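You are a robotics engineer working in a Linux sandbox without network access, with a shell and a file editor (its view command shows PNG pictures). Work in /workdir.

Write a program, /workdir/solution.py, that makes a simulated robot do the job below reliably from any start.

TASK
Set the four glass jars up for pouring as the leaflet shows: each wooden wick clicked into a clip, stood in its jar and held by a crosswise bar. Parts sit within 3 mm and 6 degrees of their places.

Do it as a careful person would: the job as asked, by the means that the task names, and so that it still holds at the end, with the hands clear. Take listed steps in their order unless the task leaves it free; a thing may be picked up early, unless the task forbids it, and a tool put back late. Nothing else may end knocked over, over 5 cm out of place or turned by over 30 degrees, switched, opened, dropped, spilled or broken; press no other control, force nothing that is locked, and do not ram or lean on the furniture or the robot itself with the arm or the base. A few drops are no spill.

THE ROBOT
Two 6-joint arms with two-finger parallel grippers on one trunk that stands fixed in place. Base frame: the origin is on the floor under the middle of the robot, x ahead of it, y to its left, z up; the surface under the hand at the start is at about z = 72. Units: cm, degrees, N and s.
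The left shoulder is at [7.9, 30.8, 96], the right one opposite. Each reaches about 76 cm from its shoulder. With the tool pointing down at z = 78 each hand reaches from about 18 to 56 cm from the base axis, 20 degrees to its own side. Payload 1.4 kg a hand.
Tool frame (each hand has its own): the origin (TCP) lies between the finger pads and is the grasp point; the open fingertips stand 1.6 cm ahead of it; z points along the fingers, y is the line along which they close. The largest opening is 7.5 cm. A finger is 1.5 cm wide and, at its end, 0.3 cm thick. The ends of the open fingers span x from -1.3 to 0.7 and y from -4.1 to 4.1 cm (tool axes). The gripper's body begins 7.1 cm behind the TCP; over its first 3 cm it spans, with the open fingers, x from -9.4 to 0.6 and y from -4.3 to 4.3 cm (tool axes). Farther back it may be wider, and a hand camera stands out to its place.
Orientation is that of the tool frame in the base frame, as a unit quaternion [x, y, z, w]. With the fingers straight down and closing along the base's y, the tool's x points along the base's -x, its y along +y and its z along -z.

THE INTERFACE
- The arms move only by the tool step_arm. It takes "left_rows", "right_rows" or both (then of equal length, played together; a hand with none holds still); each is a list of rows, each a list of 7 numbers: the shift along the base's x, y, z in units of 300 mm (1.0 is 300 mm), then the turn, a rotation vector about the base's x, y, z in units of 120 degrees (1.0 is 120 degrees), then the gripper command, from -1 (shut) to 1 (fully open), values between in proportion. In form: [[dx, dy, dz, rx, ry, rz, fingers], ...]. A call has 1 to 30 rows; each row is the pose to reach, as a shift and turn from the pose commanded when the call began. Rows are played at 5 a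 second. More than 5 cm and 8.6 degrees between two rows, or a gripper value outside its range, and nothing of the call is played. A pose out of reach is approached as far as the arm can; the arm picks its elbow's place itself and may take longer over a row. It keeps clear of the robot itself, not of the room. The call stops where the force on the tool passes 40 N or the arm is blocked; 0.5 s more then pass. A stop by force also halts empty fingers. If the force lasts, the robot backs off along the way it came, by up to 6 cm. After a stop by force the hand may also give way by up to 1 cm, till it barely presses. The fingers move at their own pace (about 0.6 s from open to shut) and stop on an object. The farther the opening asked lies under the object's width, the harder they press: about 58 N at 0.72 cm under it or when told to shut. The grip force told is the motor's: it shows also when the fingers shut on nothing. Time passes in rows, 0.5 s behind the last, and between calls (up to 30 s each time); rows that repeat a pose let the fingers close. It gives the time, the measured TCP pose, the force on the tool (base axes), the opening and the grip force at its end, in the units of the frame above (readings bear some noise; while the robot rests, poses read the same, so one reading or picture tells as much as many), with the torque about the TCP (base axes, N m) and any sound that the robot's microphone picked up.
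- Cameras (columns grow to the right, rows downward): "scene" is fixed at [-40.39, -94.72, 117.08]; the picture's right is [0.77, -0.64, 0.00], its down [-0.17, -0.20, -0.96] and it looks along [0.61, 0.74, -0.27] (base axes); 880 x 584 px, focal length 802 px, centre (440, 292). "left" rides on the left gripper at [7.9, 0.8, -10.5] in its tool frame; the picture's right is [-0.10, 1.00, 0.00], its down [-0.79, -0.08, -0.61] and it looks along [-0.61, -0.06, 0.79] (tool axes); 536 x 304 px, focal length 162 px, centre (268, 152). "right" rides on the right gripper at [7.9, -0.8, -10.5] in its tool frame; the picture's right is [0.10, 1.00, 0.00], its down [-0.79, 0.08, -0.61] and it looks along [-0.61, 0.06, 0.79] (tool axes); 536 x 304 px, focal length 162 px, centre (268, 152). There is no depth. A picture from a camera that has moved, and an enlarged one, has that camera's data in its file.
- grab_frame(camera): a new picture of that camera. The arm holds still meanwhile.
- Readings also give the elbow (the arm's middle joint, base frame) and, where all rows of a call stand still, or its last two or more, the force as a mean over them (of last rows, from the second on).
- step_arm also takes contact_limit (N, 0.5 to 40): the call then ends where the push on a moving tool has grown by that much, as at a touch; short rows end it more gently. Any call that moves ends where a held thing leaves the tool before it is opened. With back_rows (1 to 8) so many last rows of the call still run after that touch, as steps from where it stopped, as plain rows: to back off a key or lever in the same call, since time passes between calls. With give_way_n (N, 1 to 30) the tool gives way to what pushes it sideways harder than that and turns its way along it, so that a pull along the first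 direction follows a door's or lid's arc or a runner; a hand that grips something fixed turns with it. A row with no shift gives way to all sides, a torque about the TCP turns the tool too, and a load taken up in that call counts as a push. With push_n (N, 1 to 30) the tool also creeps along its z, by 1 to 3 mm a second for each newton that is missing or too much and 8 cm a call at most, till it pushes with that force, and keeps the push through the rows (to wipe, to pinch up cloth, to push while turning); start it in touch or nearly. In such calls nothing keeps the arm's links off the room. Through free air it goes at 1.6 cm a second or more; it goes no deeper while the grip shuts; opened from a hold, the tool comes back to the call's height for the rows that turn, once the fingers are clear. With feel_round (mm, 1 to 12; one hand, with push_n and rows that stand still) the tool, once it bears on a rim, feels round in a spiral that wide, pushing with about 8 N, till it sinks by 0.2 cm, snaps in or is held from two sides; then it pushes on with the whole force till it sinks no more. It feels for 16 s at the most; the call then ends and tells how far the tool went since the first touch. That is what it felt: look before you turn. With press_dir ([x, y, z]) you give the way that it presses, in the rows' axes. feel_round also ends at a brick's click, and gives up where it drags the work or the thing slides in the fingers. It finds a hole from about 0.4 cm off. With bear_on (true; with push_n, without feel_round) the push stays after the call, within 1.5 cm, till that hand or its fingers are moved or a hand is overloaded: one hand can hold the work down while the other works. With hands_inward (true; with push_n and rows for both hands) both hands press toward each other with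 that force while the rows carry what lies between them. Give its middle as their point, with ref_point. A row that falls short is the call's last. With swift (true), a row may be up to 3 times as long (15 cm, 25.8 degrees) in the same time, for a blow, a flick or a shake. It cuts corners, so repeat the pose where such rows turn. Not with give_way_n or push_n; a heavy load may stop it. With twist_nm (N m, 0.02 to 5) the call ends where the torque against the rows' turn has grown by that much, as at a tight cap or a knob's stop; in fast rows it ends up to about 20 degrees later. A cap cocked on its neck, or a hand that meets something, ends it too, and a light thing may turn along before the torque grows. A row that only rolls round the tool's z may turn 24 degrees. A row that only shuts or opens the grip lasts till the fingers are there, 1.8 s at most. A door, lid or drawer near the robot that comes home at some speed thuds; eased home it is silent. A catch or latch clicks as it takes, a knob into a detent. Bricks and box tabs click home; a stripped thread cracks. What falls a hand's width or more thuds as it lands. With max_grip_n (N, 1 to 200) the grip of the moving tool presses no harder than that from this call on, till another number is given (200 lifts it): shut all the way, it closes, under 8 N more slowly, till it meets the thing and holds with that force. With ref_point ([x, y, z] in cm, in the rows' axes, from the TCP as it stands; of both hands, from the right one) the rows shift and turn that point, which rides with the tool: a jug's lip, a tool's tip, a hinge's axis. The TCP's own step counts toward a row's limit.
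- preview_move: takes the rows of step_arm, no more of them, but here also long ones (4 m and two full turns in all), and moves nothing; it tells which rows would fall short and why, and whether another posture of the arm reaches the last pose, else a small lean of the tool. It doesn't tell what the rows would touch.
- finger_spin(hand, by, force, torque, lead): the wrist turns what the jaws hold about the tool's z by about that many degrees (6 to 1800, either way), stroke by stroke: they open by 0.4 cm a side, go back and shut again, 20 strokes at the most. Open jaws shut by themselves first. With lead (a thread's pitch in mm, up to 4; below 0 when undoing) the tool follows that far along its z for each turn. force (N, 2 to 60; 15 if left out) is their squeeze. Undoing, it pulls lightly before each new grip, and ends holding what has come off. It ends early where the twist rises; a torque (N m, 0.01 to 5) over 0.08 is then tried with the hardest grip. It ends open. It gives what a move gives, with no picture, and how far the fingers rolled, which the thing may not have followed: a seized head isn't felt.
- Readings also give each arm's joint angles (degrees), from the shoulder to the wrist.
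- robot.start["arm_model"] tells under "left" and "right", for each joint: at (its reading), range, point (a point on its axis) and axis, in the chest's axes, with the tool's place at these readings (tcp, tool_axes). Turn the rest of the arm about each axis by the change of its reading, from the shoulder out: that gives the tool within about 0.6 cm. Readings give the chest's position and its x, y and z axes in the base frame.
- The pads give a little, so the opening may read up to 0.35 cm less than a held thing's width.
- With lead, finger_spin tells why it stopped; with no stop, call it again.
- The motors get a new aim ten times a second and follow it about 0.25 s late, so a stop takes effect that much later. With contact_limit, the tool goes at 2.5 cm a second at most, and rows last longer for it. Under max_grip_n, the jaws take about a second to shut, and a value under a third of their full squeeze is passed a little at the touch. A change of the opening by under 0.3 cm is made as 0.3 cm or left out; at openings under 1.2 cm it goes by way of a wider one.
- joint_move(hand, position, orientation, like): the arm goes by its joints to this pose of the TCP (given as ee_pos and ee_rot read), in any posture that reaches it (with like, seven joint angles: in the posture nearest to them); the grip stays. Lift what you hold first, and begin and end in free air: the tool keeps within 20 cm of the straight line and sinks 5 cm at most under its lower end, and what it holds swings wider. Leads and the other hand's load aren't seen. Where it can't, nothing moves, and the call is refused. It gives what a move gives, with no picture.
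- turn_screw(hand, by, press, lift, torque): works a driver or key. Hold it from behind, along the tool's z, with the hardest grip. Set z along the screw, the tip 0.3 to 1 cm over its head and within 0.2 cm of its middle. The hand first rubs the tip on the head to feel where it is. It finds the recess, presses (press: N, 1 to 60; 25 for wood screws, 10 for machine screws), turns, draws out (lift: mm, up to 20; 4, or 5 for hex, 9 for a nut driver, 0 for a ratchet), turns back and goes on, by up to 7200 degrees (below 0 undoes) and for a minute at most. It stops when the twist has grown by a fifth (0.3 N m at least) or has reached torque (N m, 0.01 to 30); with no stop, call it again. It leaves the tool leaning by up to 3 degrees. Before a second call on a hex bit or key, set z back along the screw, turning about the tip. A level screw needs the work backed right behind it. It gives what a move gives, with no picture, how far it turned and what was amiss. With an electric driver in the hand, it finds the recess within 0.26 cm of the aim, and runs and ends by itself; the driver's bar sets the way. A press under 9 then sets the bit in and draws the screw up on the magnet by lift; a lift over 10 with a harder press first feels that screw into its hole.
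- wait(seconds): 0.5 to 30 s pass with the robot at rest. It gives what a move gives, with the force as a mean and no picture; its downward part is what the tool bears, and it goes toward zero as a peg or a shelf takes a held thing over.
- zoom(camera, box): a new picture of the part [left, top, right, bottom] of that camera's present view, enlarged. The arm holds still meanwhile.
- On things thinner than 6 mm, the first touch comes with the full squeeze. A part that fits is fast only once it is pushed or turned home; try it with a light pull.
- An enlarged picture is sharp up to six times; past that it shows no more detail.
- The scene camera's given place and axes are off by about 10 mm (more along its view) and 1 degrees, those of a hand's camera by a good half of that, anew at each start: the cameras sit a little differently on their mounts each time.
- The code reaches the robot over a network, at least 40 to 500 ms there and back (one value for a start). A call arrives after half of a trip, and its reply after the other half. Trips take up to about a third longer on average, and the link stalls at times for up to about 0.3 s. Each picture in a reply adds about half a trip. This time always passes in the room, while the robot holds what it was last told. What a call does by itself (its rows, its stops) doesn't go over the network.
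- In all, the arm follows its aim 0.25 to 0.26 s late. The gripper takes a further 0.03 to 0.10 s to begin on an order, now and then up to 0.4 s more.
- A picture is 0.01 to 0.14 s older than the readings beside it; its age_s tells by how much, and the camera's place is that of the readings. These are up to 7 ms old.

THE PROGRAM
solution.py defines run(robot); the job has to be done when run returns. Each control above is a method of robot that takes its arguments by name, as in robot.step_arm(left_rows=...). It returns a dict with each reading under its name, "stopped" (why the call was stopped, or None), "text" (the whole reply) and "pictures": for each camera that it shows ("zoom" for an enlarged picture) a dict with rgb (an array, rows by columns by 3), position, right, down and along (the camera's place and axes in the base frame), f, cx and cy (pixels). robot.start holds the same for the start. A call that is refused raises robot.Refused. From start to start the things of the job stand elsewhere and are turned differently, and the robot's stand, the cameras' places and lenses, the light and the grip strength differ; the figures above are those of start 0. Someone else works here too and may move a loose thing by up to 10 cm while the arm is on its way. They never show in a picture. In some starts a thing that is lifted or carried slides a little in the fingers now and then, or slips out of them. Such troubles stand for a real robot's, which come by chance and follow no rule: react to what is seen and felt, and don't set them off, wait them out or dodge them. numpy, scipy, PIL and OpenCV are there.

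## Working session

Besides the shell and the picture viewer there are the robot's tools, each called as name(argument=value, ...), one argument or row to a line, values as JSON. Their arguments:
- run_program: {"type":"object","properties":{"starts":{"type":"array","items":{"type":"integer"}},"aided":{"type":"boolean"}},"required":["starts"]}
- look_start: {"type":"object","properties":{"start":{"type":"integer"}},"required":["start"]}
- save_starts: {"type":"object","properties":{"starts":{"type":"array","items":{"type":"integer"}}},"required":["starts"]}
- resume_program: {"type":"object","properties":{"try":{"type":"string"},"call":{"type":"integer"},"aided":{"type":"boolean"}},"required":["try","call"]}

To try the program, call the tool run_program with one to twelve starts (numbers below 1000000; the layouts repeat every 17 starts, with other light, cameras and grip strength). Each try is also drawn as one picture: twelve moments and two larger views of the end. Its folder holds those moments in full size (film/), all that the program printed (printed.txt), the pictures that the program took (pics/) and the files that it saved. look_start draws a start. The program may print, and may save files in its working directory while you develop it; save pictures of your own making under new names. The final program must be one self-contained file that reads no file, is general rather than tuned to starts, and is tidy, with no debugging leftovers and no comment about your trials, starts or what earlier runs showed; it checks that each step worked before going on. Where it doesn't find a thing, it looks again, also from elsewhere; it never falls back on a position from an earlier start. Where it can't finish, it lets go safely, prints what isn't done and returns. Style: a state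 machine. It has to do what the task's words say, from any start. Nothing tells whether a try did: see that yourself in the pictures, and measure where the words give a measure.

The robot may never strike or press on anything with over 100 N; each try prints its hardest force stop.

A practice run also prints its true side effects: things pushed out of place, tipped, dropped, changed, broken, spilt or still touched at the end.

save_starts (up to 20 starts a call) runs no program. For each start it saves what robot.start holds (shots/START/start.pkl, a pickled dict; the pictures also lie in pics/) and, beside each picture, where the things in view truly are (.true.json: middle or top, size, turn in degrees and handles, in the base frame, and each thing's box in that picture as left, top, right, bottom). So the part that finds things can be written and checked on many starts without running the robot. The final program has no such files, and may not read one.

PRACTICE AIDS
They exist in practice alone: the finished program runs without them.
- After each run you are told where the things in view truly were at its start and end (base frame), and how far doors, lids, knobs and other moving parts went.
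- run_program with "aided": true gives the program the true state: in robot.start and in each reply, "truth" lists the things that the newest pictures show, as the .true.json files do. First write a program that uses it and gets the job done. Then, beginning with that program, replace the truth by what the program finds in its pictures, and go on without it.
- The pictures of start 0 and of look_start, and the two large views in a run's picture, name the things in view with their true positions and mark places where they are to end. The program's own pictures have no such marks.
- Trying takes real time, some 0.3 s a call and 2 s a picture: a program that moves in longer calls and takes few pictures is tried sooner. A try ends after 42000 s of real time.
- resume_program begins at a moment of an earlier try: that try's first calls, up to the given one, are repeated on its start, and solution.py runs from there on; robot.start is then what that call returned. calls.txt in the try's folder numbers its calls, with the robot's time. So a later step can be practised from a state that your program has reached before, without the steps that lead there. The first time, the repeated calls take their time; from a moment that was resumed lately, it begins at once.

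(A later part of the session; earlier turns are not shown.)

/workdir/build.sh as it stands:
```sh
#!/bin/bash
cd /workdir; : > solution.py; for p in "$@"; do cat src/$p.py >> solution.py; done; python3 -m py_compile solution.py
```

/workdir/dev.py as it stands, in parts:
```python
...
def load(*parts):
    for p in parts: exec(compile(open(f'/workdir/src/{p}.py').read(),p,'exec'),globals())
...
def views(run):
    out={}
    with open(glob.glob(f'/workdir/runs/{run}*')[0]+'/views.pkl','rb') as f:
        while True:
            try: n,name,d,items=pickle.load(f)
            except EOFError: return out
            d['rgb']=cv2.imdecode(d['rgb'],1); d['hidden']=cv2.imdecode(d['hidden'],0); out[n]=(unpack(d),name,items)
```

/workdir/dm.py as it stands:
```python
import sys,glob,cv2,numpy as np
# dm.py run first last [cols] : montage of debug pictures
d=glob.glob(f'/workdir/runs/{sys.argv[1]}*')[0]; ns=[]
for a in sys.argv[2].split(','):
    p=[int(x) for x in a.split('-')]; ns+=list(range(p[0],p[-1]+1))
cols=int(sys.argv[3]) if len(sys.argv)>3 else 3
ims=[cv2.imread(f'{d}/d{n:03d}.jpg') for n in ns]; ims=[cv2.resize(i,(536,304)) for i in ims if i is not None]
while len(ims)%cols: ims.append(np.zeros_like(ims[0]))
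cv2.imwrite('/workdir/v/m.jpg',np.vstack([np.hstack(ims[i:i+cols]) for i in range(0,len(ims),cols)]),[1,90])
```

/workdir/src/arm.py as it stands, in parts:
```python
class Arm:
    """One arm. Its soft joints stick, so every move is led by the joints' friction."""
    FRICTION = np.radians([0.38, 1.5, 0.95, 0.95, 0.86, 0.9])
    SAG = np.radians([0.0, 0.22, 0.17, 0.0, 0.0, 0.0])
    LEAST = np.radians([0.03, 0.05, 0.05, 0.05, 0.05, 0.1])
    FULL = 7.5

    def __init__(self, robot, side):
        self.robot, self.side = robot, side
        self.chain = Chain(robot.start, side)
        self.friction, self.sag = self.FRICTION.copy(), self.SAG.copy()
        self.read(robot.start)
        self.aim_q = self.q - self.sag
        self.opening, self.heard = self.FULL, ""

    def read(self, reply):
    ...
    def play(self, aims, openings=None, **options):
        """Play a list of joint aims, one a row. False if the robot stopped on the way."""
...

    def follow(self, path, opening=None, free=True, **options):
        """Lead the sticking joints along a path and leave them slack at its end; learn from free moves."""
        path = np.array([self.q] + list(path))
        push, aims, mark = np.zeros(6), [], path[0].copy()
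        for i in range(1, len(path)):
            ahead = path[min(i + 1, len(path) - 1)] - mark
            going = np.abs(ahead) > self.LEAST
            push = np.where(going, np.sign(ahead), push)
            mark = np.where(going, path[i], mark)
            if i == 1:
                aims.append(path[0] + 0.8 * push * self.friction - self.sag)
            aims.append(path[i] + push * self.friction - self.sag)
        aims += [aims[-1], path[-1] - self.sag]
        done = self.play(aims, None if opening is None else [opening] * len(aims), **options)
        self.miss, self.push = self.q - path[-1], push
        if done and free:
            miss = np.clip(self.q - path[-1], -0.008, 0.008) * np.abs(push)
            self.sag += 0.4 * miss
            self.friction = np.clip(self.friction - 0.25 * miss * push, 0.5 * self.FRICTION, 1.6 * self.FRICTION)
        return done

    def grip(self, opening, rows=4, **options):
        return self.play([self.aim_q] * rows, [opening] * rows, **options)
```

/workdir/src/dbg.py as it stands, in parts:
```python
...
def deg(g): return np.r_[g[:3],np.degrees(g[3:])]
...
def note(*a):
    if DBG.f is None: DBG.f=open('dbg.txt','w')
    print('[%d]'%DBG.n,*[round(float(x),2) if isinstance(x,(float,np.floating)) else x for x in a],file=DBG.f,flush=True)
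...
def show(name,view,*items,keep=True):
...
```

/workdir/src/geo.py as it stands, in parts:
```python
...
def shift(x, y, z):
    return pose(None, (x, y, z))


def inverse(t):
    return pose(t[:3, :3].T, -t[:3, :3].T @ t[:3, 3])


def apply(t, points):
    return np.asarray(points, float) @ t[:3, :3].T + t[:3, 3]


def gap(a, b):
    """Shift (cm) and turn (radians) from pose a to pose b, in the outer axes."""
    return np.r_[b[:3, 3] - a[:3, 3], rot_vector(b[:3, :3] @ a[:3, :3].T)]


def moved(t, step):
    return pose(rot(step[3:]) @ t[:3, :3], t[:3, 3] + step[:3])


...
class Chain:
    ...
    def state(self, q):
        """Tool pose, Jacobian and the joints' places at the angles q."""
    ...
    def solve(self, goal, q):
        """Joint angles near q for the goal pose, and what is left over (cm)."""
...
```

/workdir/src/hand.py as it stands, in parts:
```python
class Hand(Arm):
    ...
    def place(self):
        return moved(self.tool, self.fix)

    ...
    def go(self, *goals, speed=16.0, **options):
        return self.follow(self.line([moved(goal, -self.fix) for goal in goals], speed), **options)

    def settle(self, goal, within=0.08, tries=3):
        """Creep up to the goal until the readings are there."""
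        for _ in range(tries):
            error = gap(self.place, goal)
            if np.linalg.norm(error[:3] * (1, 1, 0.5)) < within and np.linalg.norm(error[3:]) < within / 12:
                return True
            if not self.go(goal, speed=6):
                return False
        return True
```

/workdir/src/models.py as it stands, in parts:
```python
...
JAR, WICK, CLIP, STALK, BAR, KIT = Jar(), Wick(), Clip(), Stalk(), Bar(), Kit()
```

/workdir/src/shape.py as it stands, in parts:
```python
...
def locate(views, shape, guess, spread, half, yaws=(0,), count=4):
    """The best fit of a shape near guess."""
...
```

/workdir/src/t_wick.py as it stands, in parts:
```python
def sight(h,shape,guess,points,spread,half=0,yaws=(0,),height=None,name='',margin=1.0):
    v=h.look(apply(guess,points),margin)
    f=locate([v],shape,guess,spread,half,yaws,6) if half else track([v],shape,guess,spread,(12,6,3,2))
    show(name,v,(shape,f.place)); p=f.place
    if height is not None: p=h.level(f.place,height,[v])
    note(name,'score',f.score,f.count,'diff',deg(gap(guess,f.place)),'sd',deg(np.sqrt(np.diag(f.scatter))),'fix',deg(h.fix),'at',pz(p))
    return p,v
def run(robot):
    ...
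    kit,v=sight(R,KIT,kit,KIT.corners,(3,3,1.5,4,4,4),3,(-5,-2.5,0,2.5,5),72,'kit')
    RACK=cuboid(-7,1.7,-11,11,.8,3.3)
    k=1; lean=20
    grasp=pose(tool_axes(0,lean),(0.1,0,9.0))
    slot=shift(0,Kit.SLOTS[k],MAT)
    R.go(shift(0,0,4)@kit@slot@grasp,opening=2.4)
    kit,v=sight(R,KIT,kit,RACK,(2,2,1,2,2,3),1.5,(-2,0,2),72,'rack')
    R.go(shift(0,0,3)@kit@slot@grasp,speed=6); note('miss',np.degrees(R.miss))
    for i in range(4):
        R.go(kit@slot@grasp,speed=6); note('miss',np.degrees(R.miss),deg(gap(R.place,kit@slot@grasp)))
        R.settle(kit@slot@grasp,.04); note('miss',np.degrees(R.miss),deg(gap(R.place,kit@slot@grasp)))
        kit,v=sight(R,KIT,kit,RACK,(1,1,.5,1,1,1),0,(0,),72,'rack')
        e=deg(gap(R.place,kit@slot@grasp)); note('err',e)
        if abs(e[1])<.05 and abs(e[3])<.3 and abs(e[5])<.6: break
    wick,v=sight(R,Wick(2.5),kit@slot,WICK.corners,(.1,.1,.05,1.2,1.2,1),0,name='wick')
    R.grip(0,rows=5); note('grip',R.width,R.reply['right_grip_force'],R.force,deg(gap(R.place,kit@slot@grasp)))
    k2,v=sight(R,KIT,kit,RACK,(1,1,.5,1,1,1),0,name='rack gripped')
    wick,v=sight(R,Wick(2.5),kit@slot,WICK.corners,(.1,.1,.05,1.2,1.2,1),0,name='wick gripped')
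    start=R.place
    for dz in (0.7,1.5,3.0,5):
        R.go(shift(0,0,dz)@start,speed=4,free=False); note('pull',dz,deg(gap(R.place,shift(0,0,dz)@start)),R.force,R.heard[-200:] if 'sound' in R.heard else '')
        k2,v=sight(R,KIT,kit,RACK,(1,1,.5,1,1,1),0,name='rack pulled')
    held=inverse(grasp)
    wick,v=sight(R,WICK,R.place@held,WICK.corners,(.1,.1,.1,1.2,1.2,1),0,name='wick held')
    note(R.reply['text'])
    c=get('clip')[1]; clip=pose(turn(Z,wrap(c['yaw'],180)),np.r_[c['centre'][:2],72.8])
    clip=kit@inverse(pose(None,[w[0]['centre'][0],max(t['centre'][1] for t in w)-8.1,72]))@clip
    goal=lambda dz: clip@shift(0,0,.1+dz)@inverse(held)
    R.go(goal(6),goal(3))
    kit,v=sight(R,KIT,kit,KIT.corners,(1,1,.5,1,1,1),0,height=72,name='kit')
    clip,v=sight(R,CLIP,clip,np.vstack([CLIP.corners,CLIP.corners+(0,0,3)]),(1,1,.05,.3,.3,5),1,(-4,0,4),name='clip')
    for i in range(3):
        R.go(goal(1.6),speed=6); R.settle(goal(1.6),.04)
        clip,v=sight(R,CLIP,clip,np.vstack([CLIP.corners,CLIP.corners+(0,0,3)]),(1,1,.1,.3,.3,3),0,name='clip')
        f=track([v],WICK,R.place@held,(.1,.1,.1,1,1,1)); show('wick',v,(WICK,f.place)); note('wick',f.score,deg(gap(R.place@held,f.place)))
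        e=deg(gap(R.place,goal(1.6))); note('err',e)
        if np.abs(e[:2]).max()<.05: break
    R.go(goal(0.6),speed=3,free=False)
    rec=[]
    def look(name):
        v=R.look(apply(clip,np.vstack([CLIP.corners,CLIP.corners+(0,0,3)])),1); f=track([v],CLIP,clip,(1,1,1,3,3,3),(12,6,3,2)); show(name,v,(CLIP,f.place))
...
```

run_program(
  starts=[7,3],
)

```text
start 7: the program ran to its end; ended at 119 s after 122 calls; force stops 0; side effects: none; picture: runs/013_start7/film.png
truly, at the start (base frame, cm): pouring jig middle [49.4, 11.1, 73.4], turned -90.0 degrees; glass jar middle [41.9, 48.6, 75.8], turned -90.0 degrees; wick clip middle [48.0, -11.4, 73.4], turned 0.0 degrees; centring bar middle [39.1, -9.4, 73.2], turned -86.0 degrees; glass jar middle [43.3, 41.1, 75.8], turned 106.0 degrees; wick clip middle [48.0, -16.8, 73.4], turned 0.0 degrees; centring bar middle [39.7, -16.8, 73.6], turned 0.0 degrees; glass jar middle [51.1, 39.4, 75.8], turned -90.0 degrees; wick clip middle [48.0, -22.2, 73.4], turned 0.0 degrees; centring bar middle [36.8, -24.0, 73.2], turned -5.0 degrees; glass jar middle [51.1, 48.6, 75.8], turned -90.0 degrees; wick clip middle [49.7, -32.3, 72.6], turned -81.0 degrees; centring bar middle [34.9, -31.3, 73.2], turned -145.0 degrees; wooden wick middle [54.0, -11.3, 77.5], turned 0.0 degrees; wooden wick middle [54.0, -16.9, 77.5], turned 0.0 degrees; wooden wick middle [54.0, -22.1, 77.5], turned 0.0 degrees
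truly, at the end (base frame, cm): pouring jig middle [49.4, 11.1, 73.4], turned -90.0 degrees; glass jar middle [41.9, 48.6, 75.8], turned -90.0 degrees; wick clip middle [48.0, -11.4, 73.4], turned 0.0 degrees; centring bar middle [39.1, -9.4, 73.2], turned -86.0 degrees; glass jar middle [43.3, 41.1, 75.8], turned 106.0 degrees; wick clip middle [48.0, -16.8, 73.4], turned 0.0 degrees; centring bar middle [39.7, -16.8, 73.6], turned 0.0 degrees; glass jar middle [51.1, 39.4, 75.8], turned -90.0 degrees; wick clip middle [48.0, -22.2, 73.4], turned 0.0 degrees; centring bar middle [36.8, -24.0, 73.2], turned -5.0 degrees; glass jar middle [51.1, 48.6, 75.8], turned -90.0 degrees; wick clip middle [49.7, -32.3, 72.6], turned -81.0 degrees; centring bar middle [34.9, -31.3, 73.2], turned -145.0 degrees; wooden wick middle [54.0, -11.3, 77.5], turned 0.0 degrees; wooden wick middle [54.0, -16.9, 77.5], turned 0.0 degrees; wooden wick middle [54.0, -22.1, 77.5], turned 0.0 degrees

start 3: the program ran to its end; ended at 114 s after 122 calls; force stops 0; side effects: none; picture: runs/013_start3/film.png
truly, at the start (base frame, cm): pouring jig middle [36.9, 12.2, 73.4], turned -91.0 degrees; glass jar middle [31.9, 48.6, 75.8], turned -90.0 degrees; wick clip middle [40.1, -12.9, 73.4], turned -111.0 degrees; centring bar middle [29.7, -11.4, 73.6], turned 0.0 degrees; glass jar middle [31.9, 39.4, 75.8], turned -90.0 degrees; wick clip middle [38.0, -16.8, 73.4], turned 0.0 degrees; centring bar middle [29.7, -16.8, 73.6], turned 0.0 degrees; glass jar middle [40.9, 40.6, 75.8], turned -78.0 degrees; wick clip middle [39.8, -24.5, 73.4], turned 72.0 degrees; centring bar middle [29.7, -22.2, 73.6], turned 0.0 degrees; glass jar middle [41.1, 48.6,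 75.8], turned -90.0 degrees; wick clip middle [36.1, -32.6, 72.6], turned 124.0 degrees; centring bar middle [26.8, -29.2, 73.2], turned -15.0 degrees; wooden wick middle [44.0, -11.3, 77.5], turned 0.0 degrees; wooden wick middle [44.0, -16.9, 77.5], turned 0.0 degrees; wooden wick middle [44.0, -22.1, 77.5], turned 0.0 degrees
truly, at the end (base frame, cm): pouring jig middle [36.9, 12.2, 73.4], turned -91.0 degrees; glass jar middle [31.9, 48.6, 75.8], turned -90.0 degrees; wick clip middle [40.1, -12.9, 73.4], turned -111.0 degrees; centring bar middle [29.7, -11.4, 73.6], turned 0.0 degrees; glass jar middle [31.9, 39.4, 75.8], turned -90.0 degrees; wick clip middle [38.0, -16.8, 73.4], turned 0.0 degrees; centring bar middle [29.7, -16.8, 73.6], turned 0.0 degrees; glass jar middle [40.9, 40.6, 75.8], turned -78.0 degrees; wick clip middle [39.8, -24.5, 73.4], turned 72.0 degrees; centring bar middle [29.7, -22.2, 73.6], turned 0.0 degrees; glass jar middle [41.1, 48.6, 75.8], turned -90.0 degrees; wick clip middle [36.1, -32.6, 72.6], turned 124.0 degrees; centring bar middle [26.8, -29.2, 73.2], turned -15.0 degrees; wooden wick middle [44.0, -11.3, 77.5], turned 0.0 degrees; wooden wick middle [44.0, -16.9, 77.5], turned 0.0 degrees; wooden wick middle [44.0, -22.1, 77.5], turned 0.0 degrees
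```

```bash
cd /workdir; python3 - <<'E'
from dev import *
for s in (7,3):
    r=pickle.load(open(f'runs/013_start{s}/rec.pkl','rb')); last=r[0][2]
    print(s)
    for i,(t,a,q,f,c) in enumerate(r):
        if t!='slack' and (s==7 or t!='stair' or 8<i<20 or 34<i<48): print(t,'e',np.degrees(a-q),'dq',np.degrees(q-last))
        last=q
E
```

```text
7
stair e [ 0.03  0.01 -0.07  0.04  0.03  0.  ] dq [0. 0. 0. 0. 0. 0.]
stair e [0.07 0.19 0.04 0.16 0.14 0.12] dq [ 0.    0.01  0.   -0.   -0.    0.  ]
stair e [0.11 0.36 0.16 0.26 0.26 0.22] dq [ 0.01  0.02  0.    0.02 -0.01  0.01]
stair e [0.08 0.49 0.27 0.33 0.32 0.29] dq [0.08 0.06 0.01 0.04 0.05 0.04]
stair e [0.15 0.66 0.37 0.27 0.4  0.37] dq [-0.02  0.02  0.02  0.18  0.03  0.03]
stair e [0.16 0.83 0.47 0.29 0.52 0.51] dq [ 0.04  0.01  0.02  0.1  -0.02 -0.02]
stair e [0.19 0.93 0.59 0.4  0.64 0.61] dq [ 0.01  0.09 -0.01  0.01 -0.01  0.01]
stair e [0.22 0.76 0.66 0.44 0.69 0.71] dq [0.02 0.36 0.05 0.08 0.06 0.02]
stair e [0.26 0.79 0.77 0.48 0.78 0.82] dq [0.   0.17 0.01 0.07 0.02 0.  ]
stair e [0.28 0.92 0.9  0.6  0.73 0.6 ] dq [ 0.04  0.05 -0.01  0.01  0.16  0.32]
stair e [0.32 0.78 0.99 0.59 0.79 0.65] dq [0.01 0.33 0.03 0.12 0.04 0.07]
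stair e [0.36 0.95 0.9  0.5  0.91 0.75] dq [ 0.01  0.02  0.21  0.21 -0.01  0.01]
stair e [0.39 0.78 1.03 0.31 0.99 0.89] dq [ 0.02  0.36 -0.01  0.31  0.02 -0.03]
stair e [0.45 0.93 1.03 0.45 1.03 0.69] dq [-0.01  0.04  0.12 -0.01  0.07  0.31]
stair e [0.31 0.7  0.99 0.41 0.69 0.68] dq [0.19 0.42 0.15 0.16 0.45 0.12]
stair e [0.31 0.88 0.93 0.48 0.72 0.82] dq [ 0.04  0.01  0.19  0.05  0.08 -0.03]
stair e [0.4  0.63 1.01 0.41 0.83 0.93] dq [-0.04  0.44  0.04  0.19 -0.01 -0.  ]
stair e [0.35 0.44 0.88 0.16 0.75 0.82] dq [-0.    0.    0.01  0.14 -0.02  0.  ]
stair e [ 0.31  0.26  0.77 -0.03  0.64  0.7 ] dq [-0.   -0.   -0.01  0.07  0.    0.  ]
stair e [ 0.24  0.07  0.66 -0.16  0.5   0.59] dq [ 0.02 -0.   -0.01  0.01  0.03  0.  ]
stair e [ 0.18 -0.1   0.54 -0.28  0.33  0.47] dq [ 0.01 -0.01 -0.    0.01  0.06  0.  ]
stair e [ 0.19 -0.24  0.42 -0.39  0.31  0.38] dq [-0.05 -0.05  0.01 -0.01 -0.09 -0.02]
stair e [ 0.13 -0.43  0.29 -0.51  0.2   0.26] dq [ 0.01  0.01  0.01 -0.   -0.    0.01]
stair e [ 0.14 -0.6   0.18 -0.63  0.12  0.23] dq [-0.06 -0.02 -0.01  0.01 -0.02 -0.08]
stair e [ 0.03 -0.77  0.07 -0.73 -0.01  0.1 ] dq [ 0.07 -0.02 -0.01 -0.02  0.02  0.02]
stair e [ 0.07 -0.99  0.01 -0.87 -0.11 -0.02] dq [-0.09  0.02 -0.06  0.02 -0.01  0.01]
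stair e [ 0.07 -1.17 -0.11 -1.   -0.2  -0.12] dq [-0.05 -0.    0.    0.   -0.01 -0.01]
stair e [-0.02 -1.33 -0.21 -1.09 -0.34 -0.25] dq [ 0.04 -0.03 -0.02 -0.02  0.03  0.01]
stair e [-0.08 -1.46 -0.34 -0.94 -0.47 -0.31] dq [ 0.02 -0.06  0.01 -0.27  0.02 -0.05]
stair e [ 0.03 -1.63 -0.42 -1.   -0.42 -0.36] dq [-0.16 -0.02 -0.04 -0.06 -0.16 -0.07]
stair e [ 0.02 -1.81 -0.5  -0.79 -0.46 -0.49] dq [-0.04 -0.01 -0.04 -0.33 -0.07  0.02]
stair e [-0.01 -1.98 -0.58 -0.87 -0.58 -0.59] dq [-0.02 -0.02 -0.04 -0.04  0.02 -0.01]
stair e [-0.02 -2.14 -0.6  -0.99 -0.5  -0.49] dq [-0.03 -0.02 -0.1  -0.   -0.2  -0.22]
stair e [-0.06 -2.14 -0.72 -1.01 -0.56 -0.6 ] dq [-0.   -0.19  0.   -0.09 -0.04  0.  ]
stair e [-0.14 -2.26 -0.74 -1.13 -0.7  -0.72] dq [ 0.03 -0.07 -0.1  -0.    0.03  0.  ]
stair e [-0.22 -1.96 -0.79 -0.97 -0.79 -0.72] dq [ 0.03 -0.49 -0.07 -0.28 -0.01 -0.11]
stair e [-0.21 -2.13 -0.75 -0.97 -0.83 -0.74] dq [-0.06 -0.02 -0.15 -0.11 -0.07 -0.09]
stair e [-0.25 -2.13 -0.79 -1.09 -0.89 -0.86] dq [-0.01 -0.18 -0.08  0.   -0.05 -0.  ]
stair e [-0.28 -1.93 -0.89 -0.88 -0.8  -0.79] dq [-0.02 -0.39 -0.02 -0.33 -0.19 -0.18]
stair e [-0.28 -1.88 -0.97 -0.91 -0.65 -0.62] dq [-0.05 -0.24 -0.04 -0.09 -0.26 -0.29]
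stair e [-0.25 -2.   -1.07 -0.97 -0.56 -0.67] dq [-0.08 -0.07 -0.03 -0.06 -0.2  -0.06]
stair e [-0.3  -1.93 -0.94 -0.98 -0.63 -0.82] dq [ 0.   -0.25 -0.24 -0.11 -0.03  0.04]
stair e [-0.34 -1.96 -0.69 -0.97 -0.73 -0.92] dq [-0.01 -0.16 -0.37 -0.13 -0.01 -0.01]
stair e [-0.28 -1.94 -0.72 -0.92 -0.56 -0.66] dq [-0.11 -0.21 -0.09 -0.17 -0.27 -0.37]
stair e [-0.34 -2.12 -0.62 -1.02 -0.58 -0.63] dq [ 0.01 -0.   -0.22 -0.02 -0.09 -0.14]
stair e [-0.28 -2.09 -0.65 -1.16 -0.56 -0.76] dq [-0.1  -0.22 -0.09  0.02 -0.13  0.01]
stair e [-0.34 -2.26 -0.59 -1.25 -0.69 -0.87] dq [ 0.01 -0.02 -0.17 -0.02  0.02 -0.  ]
stair e [-0.29 -2.01 -0.66 -1.05 -0.51 -0.57] dq [-0.1  -0.43 -0.05 -0.32 -0.28 -0.41]
stair e [-0.31 -2.16 -0.71 -1.1  -0.6  -0.61] dq [-0.03 -0.04 -0.07 -0.07 -0.02 -0.07]
stair e [-0.26 -1.96 -0.59 -0.91 -0.49 -0.49] dq [ 0.   -0.01 -0.   -0.07  0.   -0.  ]
stair e [-0.24 -1.82 -0.44 -0.72 -0.39 -0.39] dq [ 0.03  0.04 -0.03 -0.07  0.    0.01]
stair e [-0.22 -1.63 -0.35 -0.54 -0.35 -0.35] dq [ 0.02 -0.    0.02 -0.06  0.07  0.07]
stair e [-0.13 -1.46 -0.23 -0.44 -0.17 -0.27] dq [-0.03  0.02 -0.    0.02 -0.07  0.03]
stair e [-0.1  -1.25 -0.11 -0.31 -0.07 -0.16] dq [ 0.01 -0.03 -0.   -0.01  0.01  0.  ]
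stair e [-0.16 -1.06  0.01 -0.19 -0.07 -0.03] dq [ 0.11  0.   -0.    0.01  0.11 -0.01]
stair e [-0.08 -0.85  0.08 -0.04  0.03  0.09] dq [-0.03 -0.02  0.06 -0.03  0.01 -0.01]
stair e [-0.02 -0.69  0.19  0.06  0.15  0.16] dq [-0.01  0.03  0.    0.01 -0.01  0.04]
stair e [ 0.03 -0.52  0.29  0.18  0.25  0.28] dq [-0.01  0.01  0.02 -0.    0.   -0.  ]
stair e [ 0.07 -0.33  0.41  0.3   0.36  0.39] dq [ 0.01  0.   -0.   -0.   -0.    0.  ]
stair e [ 0.   -0.16  0.5   0.42  0.39  0.44] dq [0.12 0.02 0.04 0.   0.08 0.06]
stair e [0.04 0.01 0.61 0.43 0.47 0.59] dq [ 0.01  0.02  0.    0.11  0.03 -0.04]
stair e [0.08 0.18 0.67 0.25 0.58 0.66] dq [0.01 0.02 0.06 0.3  0.   0.05]
stair e [0.16 0.39 0.81 0.18 0.68 0.78] dq [-0.03 -0.02 -0.02  0.19 -0.   -0.01]
stair e [0.2  0.56 0.91 0.31 0.79 0.78] dq [ 0.    0.02  0.02 -0.01  0.    0.11]
stair e [0.11 0.71 1.   0.39 0.72 0.73] dq [0.14 0.04 0.03 0.03 0.17 0.17]
stair e [0.12 0.91 0.64 0.52 0.76 0.75] dq [ 0.04 -0.01  0.48 -0.01  0.06  0.09]
stair e [0.14 1.01 0.74 0.61 0.65 0.62] dq [0.03 0.09 0.02 0.04 0.23 0.25]
stair e [0.2  0.78 0.86 0.56 0.75 0.77] dq [-0.02  0.42  0.01  0.16  0.   -0.04]
stair e [0.23 0.99 0.77 0.57 0.67 0.63] dq [ 0.02 -0.02  0.2   0.12  0.19  0.26]
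stair e [0.28 0.79 0.78 0.39 0.72 0.71] dq [0.   0.38 0.11 0.3  0.05 0.03]
stair e [0.29 0.87 0.93 0.33 0.74 0.81] dq [ 0.04  0.11 -0.03  0.18  0.08  0.02]
stair e [0.3  1.02 0.82 0.42 0.7  0.59] dq [0.03 0.03 0.22 0.03 0.15 0.33]
stair e [0.35 1.08 0.74 0.56 0.79 0.75] dq [ 0.    0.13  0.2  -0.03  0.02 -0.04]
jump e [0.28 1.19 0.6  0.85 0.78 0.81] dq [0.1  0.09 0.18 0.1  0.08 0.09]
jump e [-0.1  -1.62 -1.02 -0.96 -0.61 -0.78] dq [-0.28 -0.1  -0.1   0.01 -0.25 -0.12]
jump e [0.21 0.66 0.84 0.32 0.74 0.68] dq [0.25 0.92 0.13 0.82 0.29 0.4 ]
jump e [-0.2  -1.8  -1.22 -0.77 -0.82 -0.79] dq [-0.26 -0.22 -0.09 -0.37 -0.21 -0.29]
jump e [0.33 0.82 1.02 0.49 0.86 0.85] dq [0.24 1.21 0.23 0.94 0.43 0.5 ]
jump e [-0.24 -2.13 -0.83 -1.29 -0.69 -0.87] dq [-0.33 -0.34 -0.76 -0.14 -0.6  -0.48]
jump e [0.44 0.56 0.93 0.41 1.01 0.73] dq [0.32 2.22 0.8  1.49 0.71 1.07]
jump e [-0.43 -1.69 -1.2  -0.69 -0.84 -0.81] dq [-0.33 -1.53 -0.87 -1.21 -0.88 -0.99]
jump e [0.33 0.29 1.11 0.23 0.99 0.71] dq [0.81 3.99 1.57 2.62 1.59 1.99]
jump e [-0.4  -1.81 -0.32 -1.18 -0.71 -0.83] dq [-0.74 -2.91 -2.7  -1.67 -1.87 -1.87]
jump e [0.32 0.56 0.74 0.34 0.84 0.71] dq [1.58 6.72 3.84 4.41 3.46 3.79]
jump e [-0.35 -1.48 -0.63 -0.92 -0.82 -0.89] dq [-1.55 -6.24 -4.29 -3.83 -3.48 -3.61]
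ramp4 e [0.47 0.77 0.86 0.55 1.14 0.94] dq [0.67 3.51 1.82 2.3  1.44 1.76]
hold e [0.45 0.7  0.87 0.12 0.89 0.82] dq [ 0.03  0.07 -0.01  0.43  0.26  0.12]
ramp4 e [-0.24 -2.05 -0.54 -1.22 -0.71 -0.82] dq [-0.9  -2.67 -2.48 -1.63 -1.87 -1.88]
hold e [-0.24 -2.03 -0.5  -1.03 -0.68 -0.71] dq [ 0.   -0.01 -0.04 -0.19 -0.03 -0.1 ]
ramp10 e [0.39 0.69 1.18 0.34 0.75 0.71] dq [0.75 3.59 1.5  2.51 1.83 1.99]
hold e [0.38 0.71 1.09 0.35 0.66 0.66] dq [ 0.01 -0.02  0.09 -0.01  0.09  0.05]
ramp10 e [-0.39 -2.4  -0.53 -1.18 -0.66 -0.79] dq [-0.75 -2.32 -2.49 -1.67 -1.92 -1.91]
hold e [-0.39 -2.19 -0.5  -0.78 -0.67 -0.77] dq [-0.01 -0.22 -0.03 -0.4   0.02 -0.01]
ramp4 e [0.48 0.57 0.84 0.72 1.43 1.34] dq [ 2.56 11.21  6.59  6.88  5.45  5.86]
hold e [0.47 0.48 0.85 0.45 1.08 0.88] dq [ 0.01  0.09 -0.01  0.27  0.36  0.46]
ramp4 e [-0.46 -1.91 -0.54 -1.22 -1.03 -1.21] dq [ -2.58 -10.31  -7.23  -6.38  -5.85  -5.99]
hold e [-0.44 -1.86 -0.49 -0.85 -0.81 -0.78] dq [-0.02 -0.05 -0.05 -0.37 -0.22 -0.43]
ramp10 e [0.43 0.76 0.84 0.62 1.13 1.1 ] dq [ 2.61 11.02  6.59  6.98  5.75  6.1 ]
hold e [0.43 0.76 0.82 0.6  1.02 1.09] dq [-0.    0.    0.03  0.02  0.1   0.  ]
ramp10 e [-0.5  -2.03 -0.79 -0.98 -0.95 -0.98] dq [ -2.54 -10.19  -6.98  -6.62  -5.93  -6.22]
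hold e [-0.51 -2.   -0.77 -0.89 -0.89 -0.88] dq [ 0.01 -0.02 -0.02 -0.1  -0.06 -0.1 ]
3
stair e [0.28 0.81 0.88 0.78 0.6  0.51] dq [0.07 0.27 0.09 0.07 0.33 0.39]
stair e [0.38 0.41 1.   0.47 0.69 0.52] dq [-0.05  0.59 -0.    0.43  0.01  0.1 ]
stair e [0.43 0.58 0.79 0.5  0.79 0.67] dq [-0.    0.02  0.33  0.09  0.01 -0.04]
stair e [0.42 0.75 0.73 0.53 0.86 0.71] dq [0.06 0.02 0.18 0.09 0.04 0.07]
stair e [0.46 0.91 0.85 0.56 0.97 0.71] dq [ 0.01  0.02 -0.01  0.08 -0.01  0.11]
stair e [0.5  0.77 0.9  0.48 0.94 0.75] dq [0.01 0.33 0.07 0.2  0.14 0.07]
stair e [0.52 0.89 0.53 0.58 0.96 0.79] dq [0.02 0.07 0.49 0.02 0.09 0.08]
stair e [0.52 0.92 0.62 0.6  0.86 0.78] dq [0.05 0.16 0.02 0.09 0.2  0.12]
stair e [0.45 0.64 0.51 0.4  0.69 0.49] dq [ 0.02  0.09 -0.01  0.08  0.06  0.18]
stair e [0.42 0.46 0.4  0.28 0.64 0.39] dq [-0.02 -0.01 -0.    0.01 -0.06 -0.01]
stair e [0.39 0.24 0.33 0.13 0.53 0.28] dq [-0.01  0.03 -0.05  0.02  0.   -0.01]
stair e [-0.09 -2.13 -1.03 -0.94 -0.47 -0.47] dq [ 0.02 -0.22 -0.11 -0.11 -0.01 -0.11]
stair e [-0.14 -2.18 -1.01 -0.98 -0.56 -0.58] dq [-0.01 -0.14 -0.14 -0.08 -0.01 -0.01]
stair e [-0.17 -2.18 -0.87 -1.12 -0.71 -0.67] dq [-0.01 -0.19 -0.25  0.03  0.04 -0.02]
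stair e [-0.18 -2.2  -0.6  -1.13 -0.6  -0.6 ] dq [-0.05 -0.16 -0.39 -0.11 -0.22 -0.18]
stair e [-0.2  -2.08 -0.69 -1.14 -0.49 -0.6 ] dq [-0.03 -0.31 -0.03 -0.11 -0.21 -0.11]
stair e [-0.24 -1.85 -0.81 -0.76 -0.61 -0.7 ] dq [-0.01 -0.43 -0.01 -0.5   0.01 -0.02]
stair e [-0.29 -1.99 -0.87 -0.87 -0.73 -0.81] dq [ 0.   -0.04 -0.06 -0.    0.01 -0.  ]
stair e [-0.34 -1.95 -0.95 -0.97 -0.56 -0.62] dq [ 0.   -0.23 -0.04 -0.02 -0.27 -0.31]
stair e [-0.35 -1.84 -0.98 -0.88 -0.54 -0.65] dq [-0.04 -0.29 -0.08 -0.21 -0.13 -0.07]
stair e [-0.39 -1.95 -0.83 -0.93 -0.64 -0.76] dq [-0.   -0.08 -0.27 -0.07 -0.01 -0.01]
stair e [-0.41 -2.13 -0.83 -0.96 -0.53 -0.88] dq [-0.03 -0.01 -0.12 -0.09 -0.22  0.  ]
stair e [-0.41 -1.99 -0.93 -0.85 -0.55 -0.9 ] dq [-0.05 -0.33 -0.02 -0.22 -0.09 -0.08]
stair e [-0.5  -2.09 -0.99 -0.93 -0.65 -1.03] dq [ 0.04 -0.09 -0.06 -0.04 -0.    0.01]
jump e [0.29 1.07 0.65 0.96 0.71 0.86] dq [ 0.09  0.21  0.13 -0.01  0.15  0.04]
jump e [-0.19 -1.64 -1.03 -0.89 -0.78 -0.81] dq [-0.19 -0.08 -0.09 -0.06 -0.08 -0.09]
jump e [0.27 1.09 0.61 0.91 0.84 0.67] dq [0.19 0.49 0.36 0.23 0.19 0.41]
jump e [-0.2  -1.92 -0.89 -1.07 -0.61 -0.66] dq [-0.26 -0.1  -0.42 -0.07 -0.43 -0.42]
jump e [0.31 0.63 0.65 0.89 0.93 0.62] dq [0.26 1.4  0.61 0.53 0.36 0.73]
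jump e [-0.33 -1.99 -1.44 -0.64 -0.8  -1.14] dq [-0.24 -0.48 -0.16 -0.78 -0.49 -0.21]
jump e [0.34 0.58 0.54 0.94 0.95 0.47] dq [0.42 2.2  1.19 0.96 0.77 1.33]
jump e [-0.31 -1.59 -0.87 -1.21 -0.65 -0.55] dq [-0.45 -1.63 -1.2  -0.69 -1.07 -1.25]
jump e [0.42 0.55 0.72 0.5  0.99 0.72] dq [0.72 3.73 1.96 2.35 1.59 1.98]
jump e [-0.53 -2.01 -0.03 -1.26 -0.66 -0.77] dq [-0.61 -2.71 -2.99 -1.59 -1.92 -1.93]
jump e [0.41 0.26 0.98 0.44 0.82 0.68] dq [1.49 7.02 3.6  4.31 3.48 3.82]
jump e [-0.21 -1.3  -1.   -0.74 -0.63 -0.71] dq [-1.69 -6.42 -3.92 -4.01 -3.67 -3.79]
ramp4 e [0.64 1.11 0.47 0.75 0.99 0.96] dq [0.5  3.17 2.21 2.1  1.59 1.74]
hold e [0.54 1.   0.47 0.62 0.7  0.65] dq [0.1  0.11 0.   0.13 0.29 0.31]
ramp4 e [-0.27 -1.91 -0.6  -1.06 -0.46 -0.5 ] dq [-0.87 -2.81 -2.42 -1.79 -2.12 -2.2 ]
hold e [-0.24 -1.89 -0.58 -1.03 -0.47 -0.53] dq [-0.02 -0.02 -0.01 -0.02  0.01  0.03]
ramp10 e [0.44 0.85 0.86 0.72 0.88 0.88] dq [0.7  3.43 1.82 2.13 1.7  1.82]
hold e [0.4  0.76 0.85 0.55 0.79 0.69] dq [0.04 0.09 0.01 0.17 0.09 0.19]
ramp10 e [-0.48 -2.05 -0.78 -0.99 -0.6  -0.8 ] dq [-0.66 -2.67 -2.24 -1.86 -1.98 -1.9 ]
hold e [-0.45 -1.94 -0.76 -0.79 -0.56 -0.79] dq [-0.03 -0.11 -0.02 -0.2  -0.05 -0.01]
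ramp4 e [0.48 0.76 0.45 1.01 1.14 1.06] dq [ 2.56 11.02  6.98  6.59  5.74  6.14]
hold e [0.46 0.72 0.42 0.61 0.85 0.75] dq [0.02 0.04 0.03 0.41 0.29 0.31]
ramp4 e [-0.41 -0.89 -2.04 -0.49 -1.18 -1.1 ] dq [ -2.63 -11.33  -5.73  -7.11  -5.7   -6.1 ]
hold e [-0.34 -0.86 -2.01 -0.1  -0.66 -0.61] dq [-0.06 -0.02 -0.03 -0.4  -0.52 -0.49]
ramp10 e [0.51 0.65 1.21 0.48 0.98 0.81] dq [ 2.53 11.13  6.22  7.12  5.9   6.39]
hold e [0.49 0.68 1.14 0.2  0.9  0.58] dq [ 0.03 -0.03  0.07  0.27  0.08  0.23]
ramp10 e [-0.4  -1.85 -0.89 -1.1  -0.69 -0.71] dq [ -2.64 -10.37  -6.88  -6.5   -6.19  -6.49]
hold e [-0.39 -1.81 -0.87 -0.89 -0.57 -0.71] dq [-0.01 -0.04 -0.02 -0.2  -0.12 -0.  ]
```

```bash
cd /workdir
python3 - <<'E'
s=open('/workdir/src/arm.py').read()
s=s.replace('''    FRICTION = np.radians([0.38, 1.5, 0.95, 0.95, 0.86, 0.9])
    SAG = np.radians([0.0, 0.22, 0.17, 0.0, 0.0, 0.0])
''','''    LEADS = np.radians([[0.38, 0.8, 0.8, 0.5, 0.8, 0.75], [-0.36, -1.9, -0.75, -0.95, -0.7, -0.76]])
    STIFFNESS = np.array([80.0, 80.0, 80.0, 40.0, 10.0, 10.0])
''')
s=s.replace('''        self.friction, self.sag = self.FRICTION.copy(), self.SAG.copy()
        self.read(robot.start)
        self.aim_q = self.q - self.sag
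''','''        self.leads = self.LEADS.copy()
        self.read(robot.start)
        self.aim_q = self.q.copy()
''')
s=s.replace("self.aim_q = self.q - self.sag\n                return False","self.aim_q = self.q.copy()\n                return False")
a=s.index('    def follow(');b=s.index('    def grip(')
s=s[:a]+'''    def lead(self, push):
        """How far the aims must lie off the joints to move them that way; 0 leaves a joint slack."""
        return self.leads.mean(0) + push * (self.leads[0] - self.leads[1]) / 2

    def learn(self, push, miss):
        for row, way in zip(self.leads, (1, -1)):
            row -= np.clip(miss, -0.008, 0.008) * np.where(push == way, 0.45, 0.1 * np.abs(push))
        self.leads = np.clip(self.leads, self.LEADS - 0.02, self.LEADS + 0.02)

    def follow(self, path, opening=None, free=True, **options):
        """Lead the sticking joints along a path and leave them slack at its end; learn from free moves."""
        path = np.array([self.q] + list(path))
        push, aims, mark = np.zeros(6), [], path[0].copy()
        for i in range(1, len(path)):
            ahead = path[min(i + 1, len(path) - 1)] - mark
            going = np.abs(ahead) > self.LEAST
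            push = np.where(going, np.sign(ahead), push)
            mark = np.where(going, path[i], mark)
            if i == 1:
                aims.append(path[0] + self.lead(0.8 * push))
            aims.append(path[i] + self.lead(push))
        aims += [aims[-1], path[-1] + self.lead(0)]
        done = self.play(aims, None if opening is None else [opening] * len(aims), **options)
        self.miss = self.q - path[-1]  #D
        if done and free:
            self.learn(push, self.q - path[-1])
        return done

    def motions(self, point):
        """How a point that rides with the tool moves with each joint."""
        tool, jacobian, _ = self.chain.state(self.q)
        return jacobian[:3] + np.cross(jacobian[3:].T, tool[:3, :3] @ point).T

    def bear(self, q, point, forces):
        """Press a point of the tool down, with one force a row. Only the shoulder is led; the rest stick."""
        each = -self.motions(point)[2] / 100 / self.STIFFNESS
        return self.play([q + each * force + self.lead(np.eye(6)[1]) for force in forces])

    def relax(self):
        return self.play([self.q + self.lead(0)] * 2)

'''+s[b:]
open('/workdir/src/arm.py','w').write(s)
s=open('/workdir/src/hand.py').read()
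a=s.index('    def settle(')
s=s[:a]+'''    def landing(self, point, target):
        """How far beside the target a point of the tool comes down if the shoulder alone lowers it; and that angle."""
        arc = self.motions(point)[:, 1]
        way = apply(self.place, point) - target
        angle = -way[2] / arc[2]
        return (way + arc * angle)[:2], angle

    def trim(self, point, target, within=0.06, tries=5, landing=True):
        """Bring a point of the tool over the target by the base joint and the wrist, which move finest."""
        extra = np.zeros(6)
        for _ in range(tries):
            motions = self.motions(point)
            error = self.landing(point, target)[0] if landing else (apply(self.place, point) - target)[:2]
            if np.linalg.norm(error) < within:
                return True
            flat = motions[:2] - np.outer(motions[:2, 1], motions[2]) / motions[2, 1] * landing
            step = np.zeros(6)
            step[[0, 3]] = -np.linalg.solve(flat[:, [0, 3]], error)
            step *= np.abs(step) * np.linalg.norm(flat, axis=0) > 0.55 * within
            push, start = np.sign(step), self.q
            extra *= extra * push > 0
            aim = start + step + self.lead(push) + extra
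            self.play([start + self.lead(0.8 * push), aim, aim, start + step + self.lead(0)])
            extra += 0.7 * np.clip(start + step - self.q, -0.003, 0.003) * np.abs(push)
            note('  trim', error, np.degrees(step), np.degrees(self.q - start))  #D
        return False

    def land(self, point, target, force=2.0):
        """Lower a point of the tool onto the target by the shoulder alone."""
        start, step = self.q, np.eye(6)[1] * max(self.landing(point, target)[1], 0.0)
        count = 2 + int(step[1] / 0.006)
        lead = self.lead(np.eye(6)[1])
        each = -self.motions(point)[2] / 100 / self.STIFFNESS * np.eye(6)[1]
        aims = [start + lead + (step + each * force) * i / count for i in range(count + 1)]
        return self.play(aims + aims[-1:])
'''
open('/workdir/src/hand.py','w').write(s)
s=open('/workdir/src/t_wick.py').read()
a=s.index('    for i in range(4):\n        R.go(kit@slot');b=s.index('    R.grip(0')
s=s[:a]+'''    R.go(kit@slot@grasp,speed=6); note('miss',np.degrees(R.miss),deg(gap(R.place,kit@slot@grasp)))
    for i in range(4):
        kit,v=sight(R,KIT,kit,RACK,(1,1,.5,1,1,1),0,(0,),72,'rack')
        e=deg(gap(R.place,kit@slot@grasp)); note('err',e)
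        p=apply(inverse(grasp),(0,0,2)); t=apply(kit@slot,(0,0,2))
        if np.linalg.norm((apply(R.place,p)-t)[:2])<.1: break
        R.trim(p,t,landing=False)
    held=inverse(R.place)@kit@slot; want=inverse(grasp); 
    d=gap(want,held); d[[1,3,5]]=0; held=moved(want,d)
'''+s[b:]
s=s.replace("    held=inverse(grasp)\n","").replace("(0.7,1.5,3.0,5)","(1.2,4.5)")
a=s.index('    for i in range(3):\n        R.go(goal(1.6)')
s=s[:a]+'''    foot=held[:3,3]
    def look(name):
        v=R.look(apply(clip,np.vstack([CLIP.corners,CLIP.corners+(0,0,3)])),1); f=locate([v],CLIP,clip,(1,1,1,3,3,3),1); show(name,v,(CLIP,f.place),(WICK,R.place@held))
        note(name,'off',deg(gap(f.place@shift(0,0,.1),R.place@held)),'F',R.force,'clip',f.score,deg(gap(clip,f.place)),'e',np.degrees(R.aim_q-R.q),[l for l in R.heard.split('\\n') if 'sound' in l.lower() or 'click' in l])
    R.go(goal(1.7),speed=5); note('miss',np.degrees(R.miss),deg(gap(R.place,goal(1.7))))
    for i in range(3):
        clip,v=sight(R,CLIP,clip,np.vstack([CLIP.corners,CLIP.corners+(0,0,3)]),(1,1,.1,.3,.3,3),0,name='clip')
        t=apply(clip,(0,0,1.3)); e=(apply(R.place,foot)-t); note('err',e)
        if np.linalg.norm(e[:2])<.1: break
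        R.trim(foot,t,landing=False)
    R.go(shift(.1,0,0)@goal(0.4),speed=3,free=False); look('in')
    t=apply(clip,(0,0,.1))
    R.trim(foot,t); look('trimmed')
    R.land(foot,t); look('landed')
    q0=R.q.copy()
    for F in (4,8,12,16,20,25,30):
        R.bear(q0,foot,[F-2,F,F]); look('F%d'%F)
        if 'click' in R.heard: note(R.heard); break
    R.bear(q0,foot,[F*.6,F*.3,0]); R.relax(); look('slack')
    R.go(goal(3),speed=4)
    look('up')
'''
open('/workdir/src/t_wick.py','w').write(s)
E
./build.sh geo arm view shape models hand dbg t_wick
```

```text
(no output)
```

run_program(
  starts=[7,0],
  aided=true,
)

```text
start 7: the program ran to its end; ended at 57 s after 61 calls; force stops 0; side effects: wood wick1 is still touched; picture: runs/014_start7/film.png
truly, at the start (base frame, cm): pouring jig middle [49.4, 11.1, 73.4], turned -90.0 degrees; glass jar middle [41.9, 48.6, 75.8], turned -90.0 degrees; wick clip middle [48.0, -11.4, 73.4], turned 0.0 degrees; centring bar middle [39.1, -9.4, 73.2], turned -86.0 degrees; glass jar middle [43.3, 41.1, 75.8], turned 106.0 degrees; wick clip middle [48.0, -16.8, 73.4], turned 0.0 degrees; centring bar middle [39.7, -16.8, 73.6], turned 0.0 degrees; glass jar middle [51.1, 39.4, 75.8], turned -90.0 degrees; wick clip middle [48.0, -22.2, 73.4], turned 0.0 degrees; centring bar middle [36.8, -24.0, 73.2], turned -5.0 degrees; glass jar middle [51.1, 48.6, 75.8], turned -90.0 degrees; wick clip middle [49.7, -32.3, 72.6], turned -81.0 degrees; centring bar middle [34.9, -31.3, 73.2], turned -145.0 degrees; wooden wick middle [54.0, -11.3, 77.5], turned 0.0 degrees; wooden wick middle [54.0, -16.9, 77.5], turned 0.0 degrees; wooden wick middle [54.0, -22.1, 77.5], turned 0.0 degrees
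truly, at the end (base frame, cm): pouring jig middle [49.4, 11.1, 73.4], turned -90.0 degrees; glass jar middle [41.9, 48.6, 75.8], turned -90.0 degrees; wick clip middle [48.0, -11.4, 73.4], turned 0.0 degrees; centring bar middle [39.1, -9.4, 73.2], turned -86.0 degrees; glass jar middle [43.3, 41.1, 75.8], turned 106.0 degrees; wick clip middle [48.0, -16.7, 76.2], turned 0.0 degrees; centring bar middle [39.7, -16.8, 73.6], turned 0.0 degrees; glass jar middle [51.1, 39.4, 75.8], turned -90.0 degrees; wick clip middle [48.0, -22.2, 73.4], turned 0.0 degrees; centring bar middle [36.8, -24.0, 73.2], turned -5.0 degrees; glass jar middle [51.1, 48.6, 75.8], turned -90.0 degrees; wick clip middle [49.7, -32.3, 72.6], turned -81.0 degrees; centring bar middle [34.9, -31.3, 73.2], turned -145.0 degrees; wooden wick middle [54.0, -11.3, 77.5], turned 0.0 degrees; wooden wick middle [48.0, -16.7, 80.5], turned 0.0 degrees; wooden wick middle [54.0, -22.1, 77.5], turned 0.0 degrees

start 0: the program ran to its end; ended at 72 s after 73 calls; force stops 0; side effects: wood wick1 is still touched; picture: runs/014_start0/film.png
truly, at the start (base frame, cm): pouring jig middle [44.3, 13.1, 73.4], turned -95.0 degrees; glass jar middle [36.9, 48.6, 75.8], turned -90.0 degrees; wick clip middle [43.0, -11.4, 73.4], turned 0.0 degrees; centring bar middle [27.7, -6.7, 72.8], turned 89.0 degrees; glass jar middle [36.9, 39.4, 75.8], turned -90.0 degrees; wick clip middle [43.0, -16.8, 73.4], turned 0.0 degrees; centring bar middle [34.7, -16.8, 73.6], turned 0.0 degrees; glass jar middle [46.1, 39.4, 75.8], turned -90.0 degrees; wick clip middle [43.0, -22.2, 73.4], turned 0.0 degrees; centring bar middle [34.7, -22.2, 73.6], turned 0.0 degrees; glass jar middle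 [46.1, 48.6, 75.8], turned -90.0 degrees; wick clip middle [43.0, -27.6, 73.4], turned 0.0 degrees; centring bar middle [35.4, -29.8, 73.6], turned 36.0 degrees; wooden wick middle [49.0, -11.3, 77.5], turned 0.0 degrees; wooden wick middle [49.0, -16.9, 77.5], turned 0.0 degrees; wooden wick middle [49.0, -22.1, 77.5], turned 0.0 degrees
truly, at the end (base frame, cm): pouring jig middle [44.3, 13.1, 73.4], turned -95.0 degrees; glass jar middle [36.9, 48.6, 75.8], turned -90.0 degrees; wick clip middle [43.1, -11.4, 73.4], turned 0.0 degrees; glass jar middle [36.9, 39.4, 75.8], turned -90.0 degrees; wick clip middle [43.4, -16.8, 76.6], turned -1.0 degrees; centring bar middle [34.8, -16.8, 73.6], turned 0.0 degrees; glass jar middle [46.1, 39.4, 75.8], turned -90.0 degrees; wick clip middle [43.0, -22.2, 73.4], turned 0.0 degrees; centring bar middle [34.7, -22.2, 73.6], turned 0.0 degrees; glass jar middle [46.1, 48.6, 75.8], turned -90.0 degrees; wick clip middle [43.0, -27.6, 73.4], turned 0.0 degrees; centring bar middle [35.4, -29.8, 73.6], turned 36.0 degrees; wooden wick middle [49.1, -11.5, 77.5], turned 0.0 degrees; wooden wick middle [43.3, -16.8, 80.9], turned 0.0 degrees; wooden wick middle [49.0, -22.3, 77.5], turned 0.0 degrees; wooden wick middle [49.0, -27.7, 77.5], turned 0.0 degrees
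```

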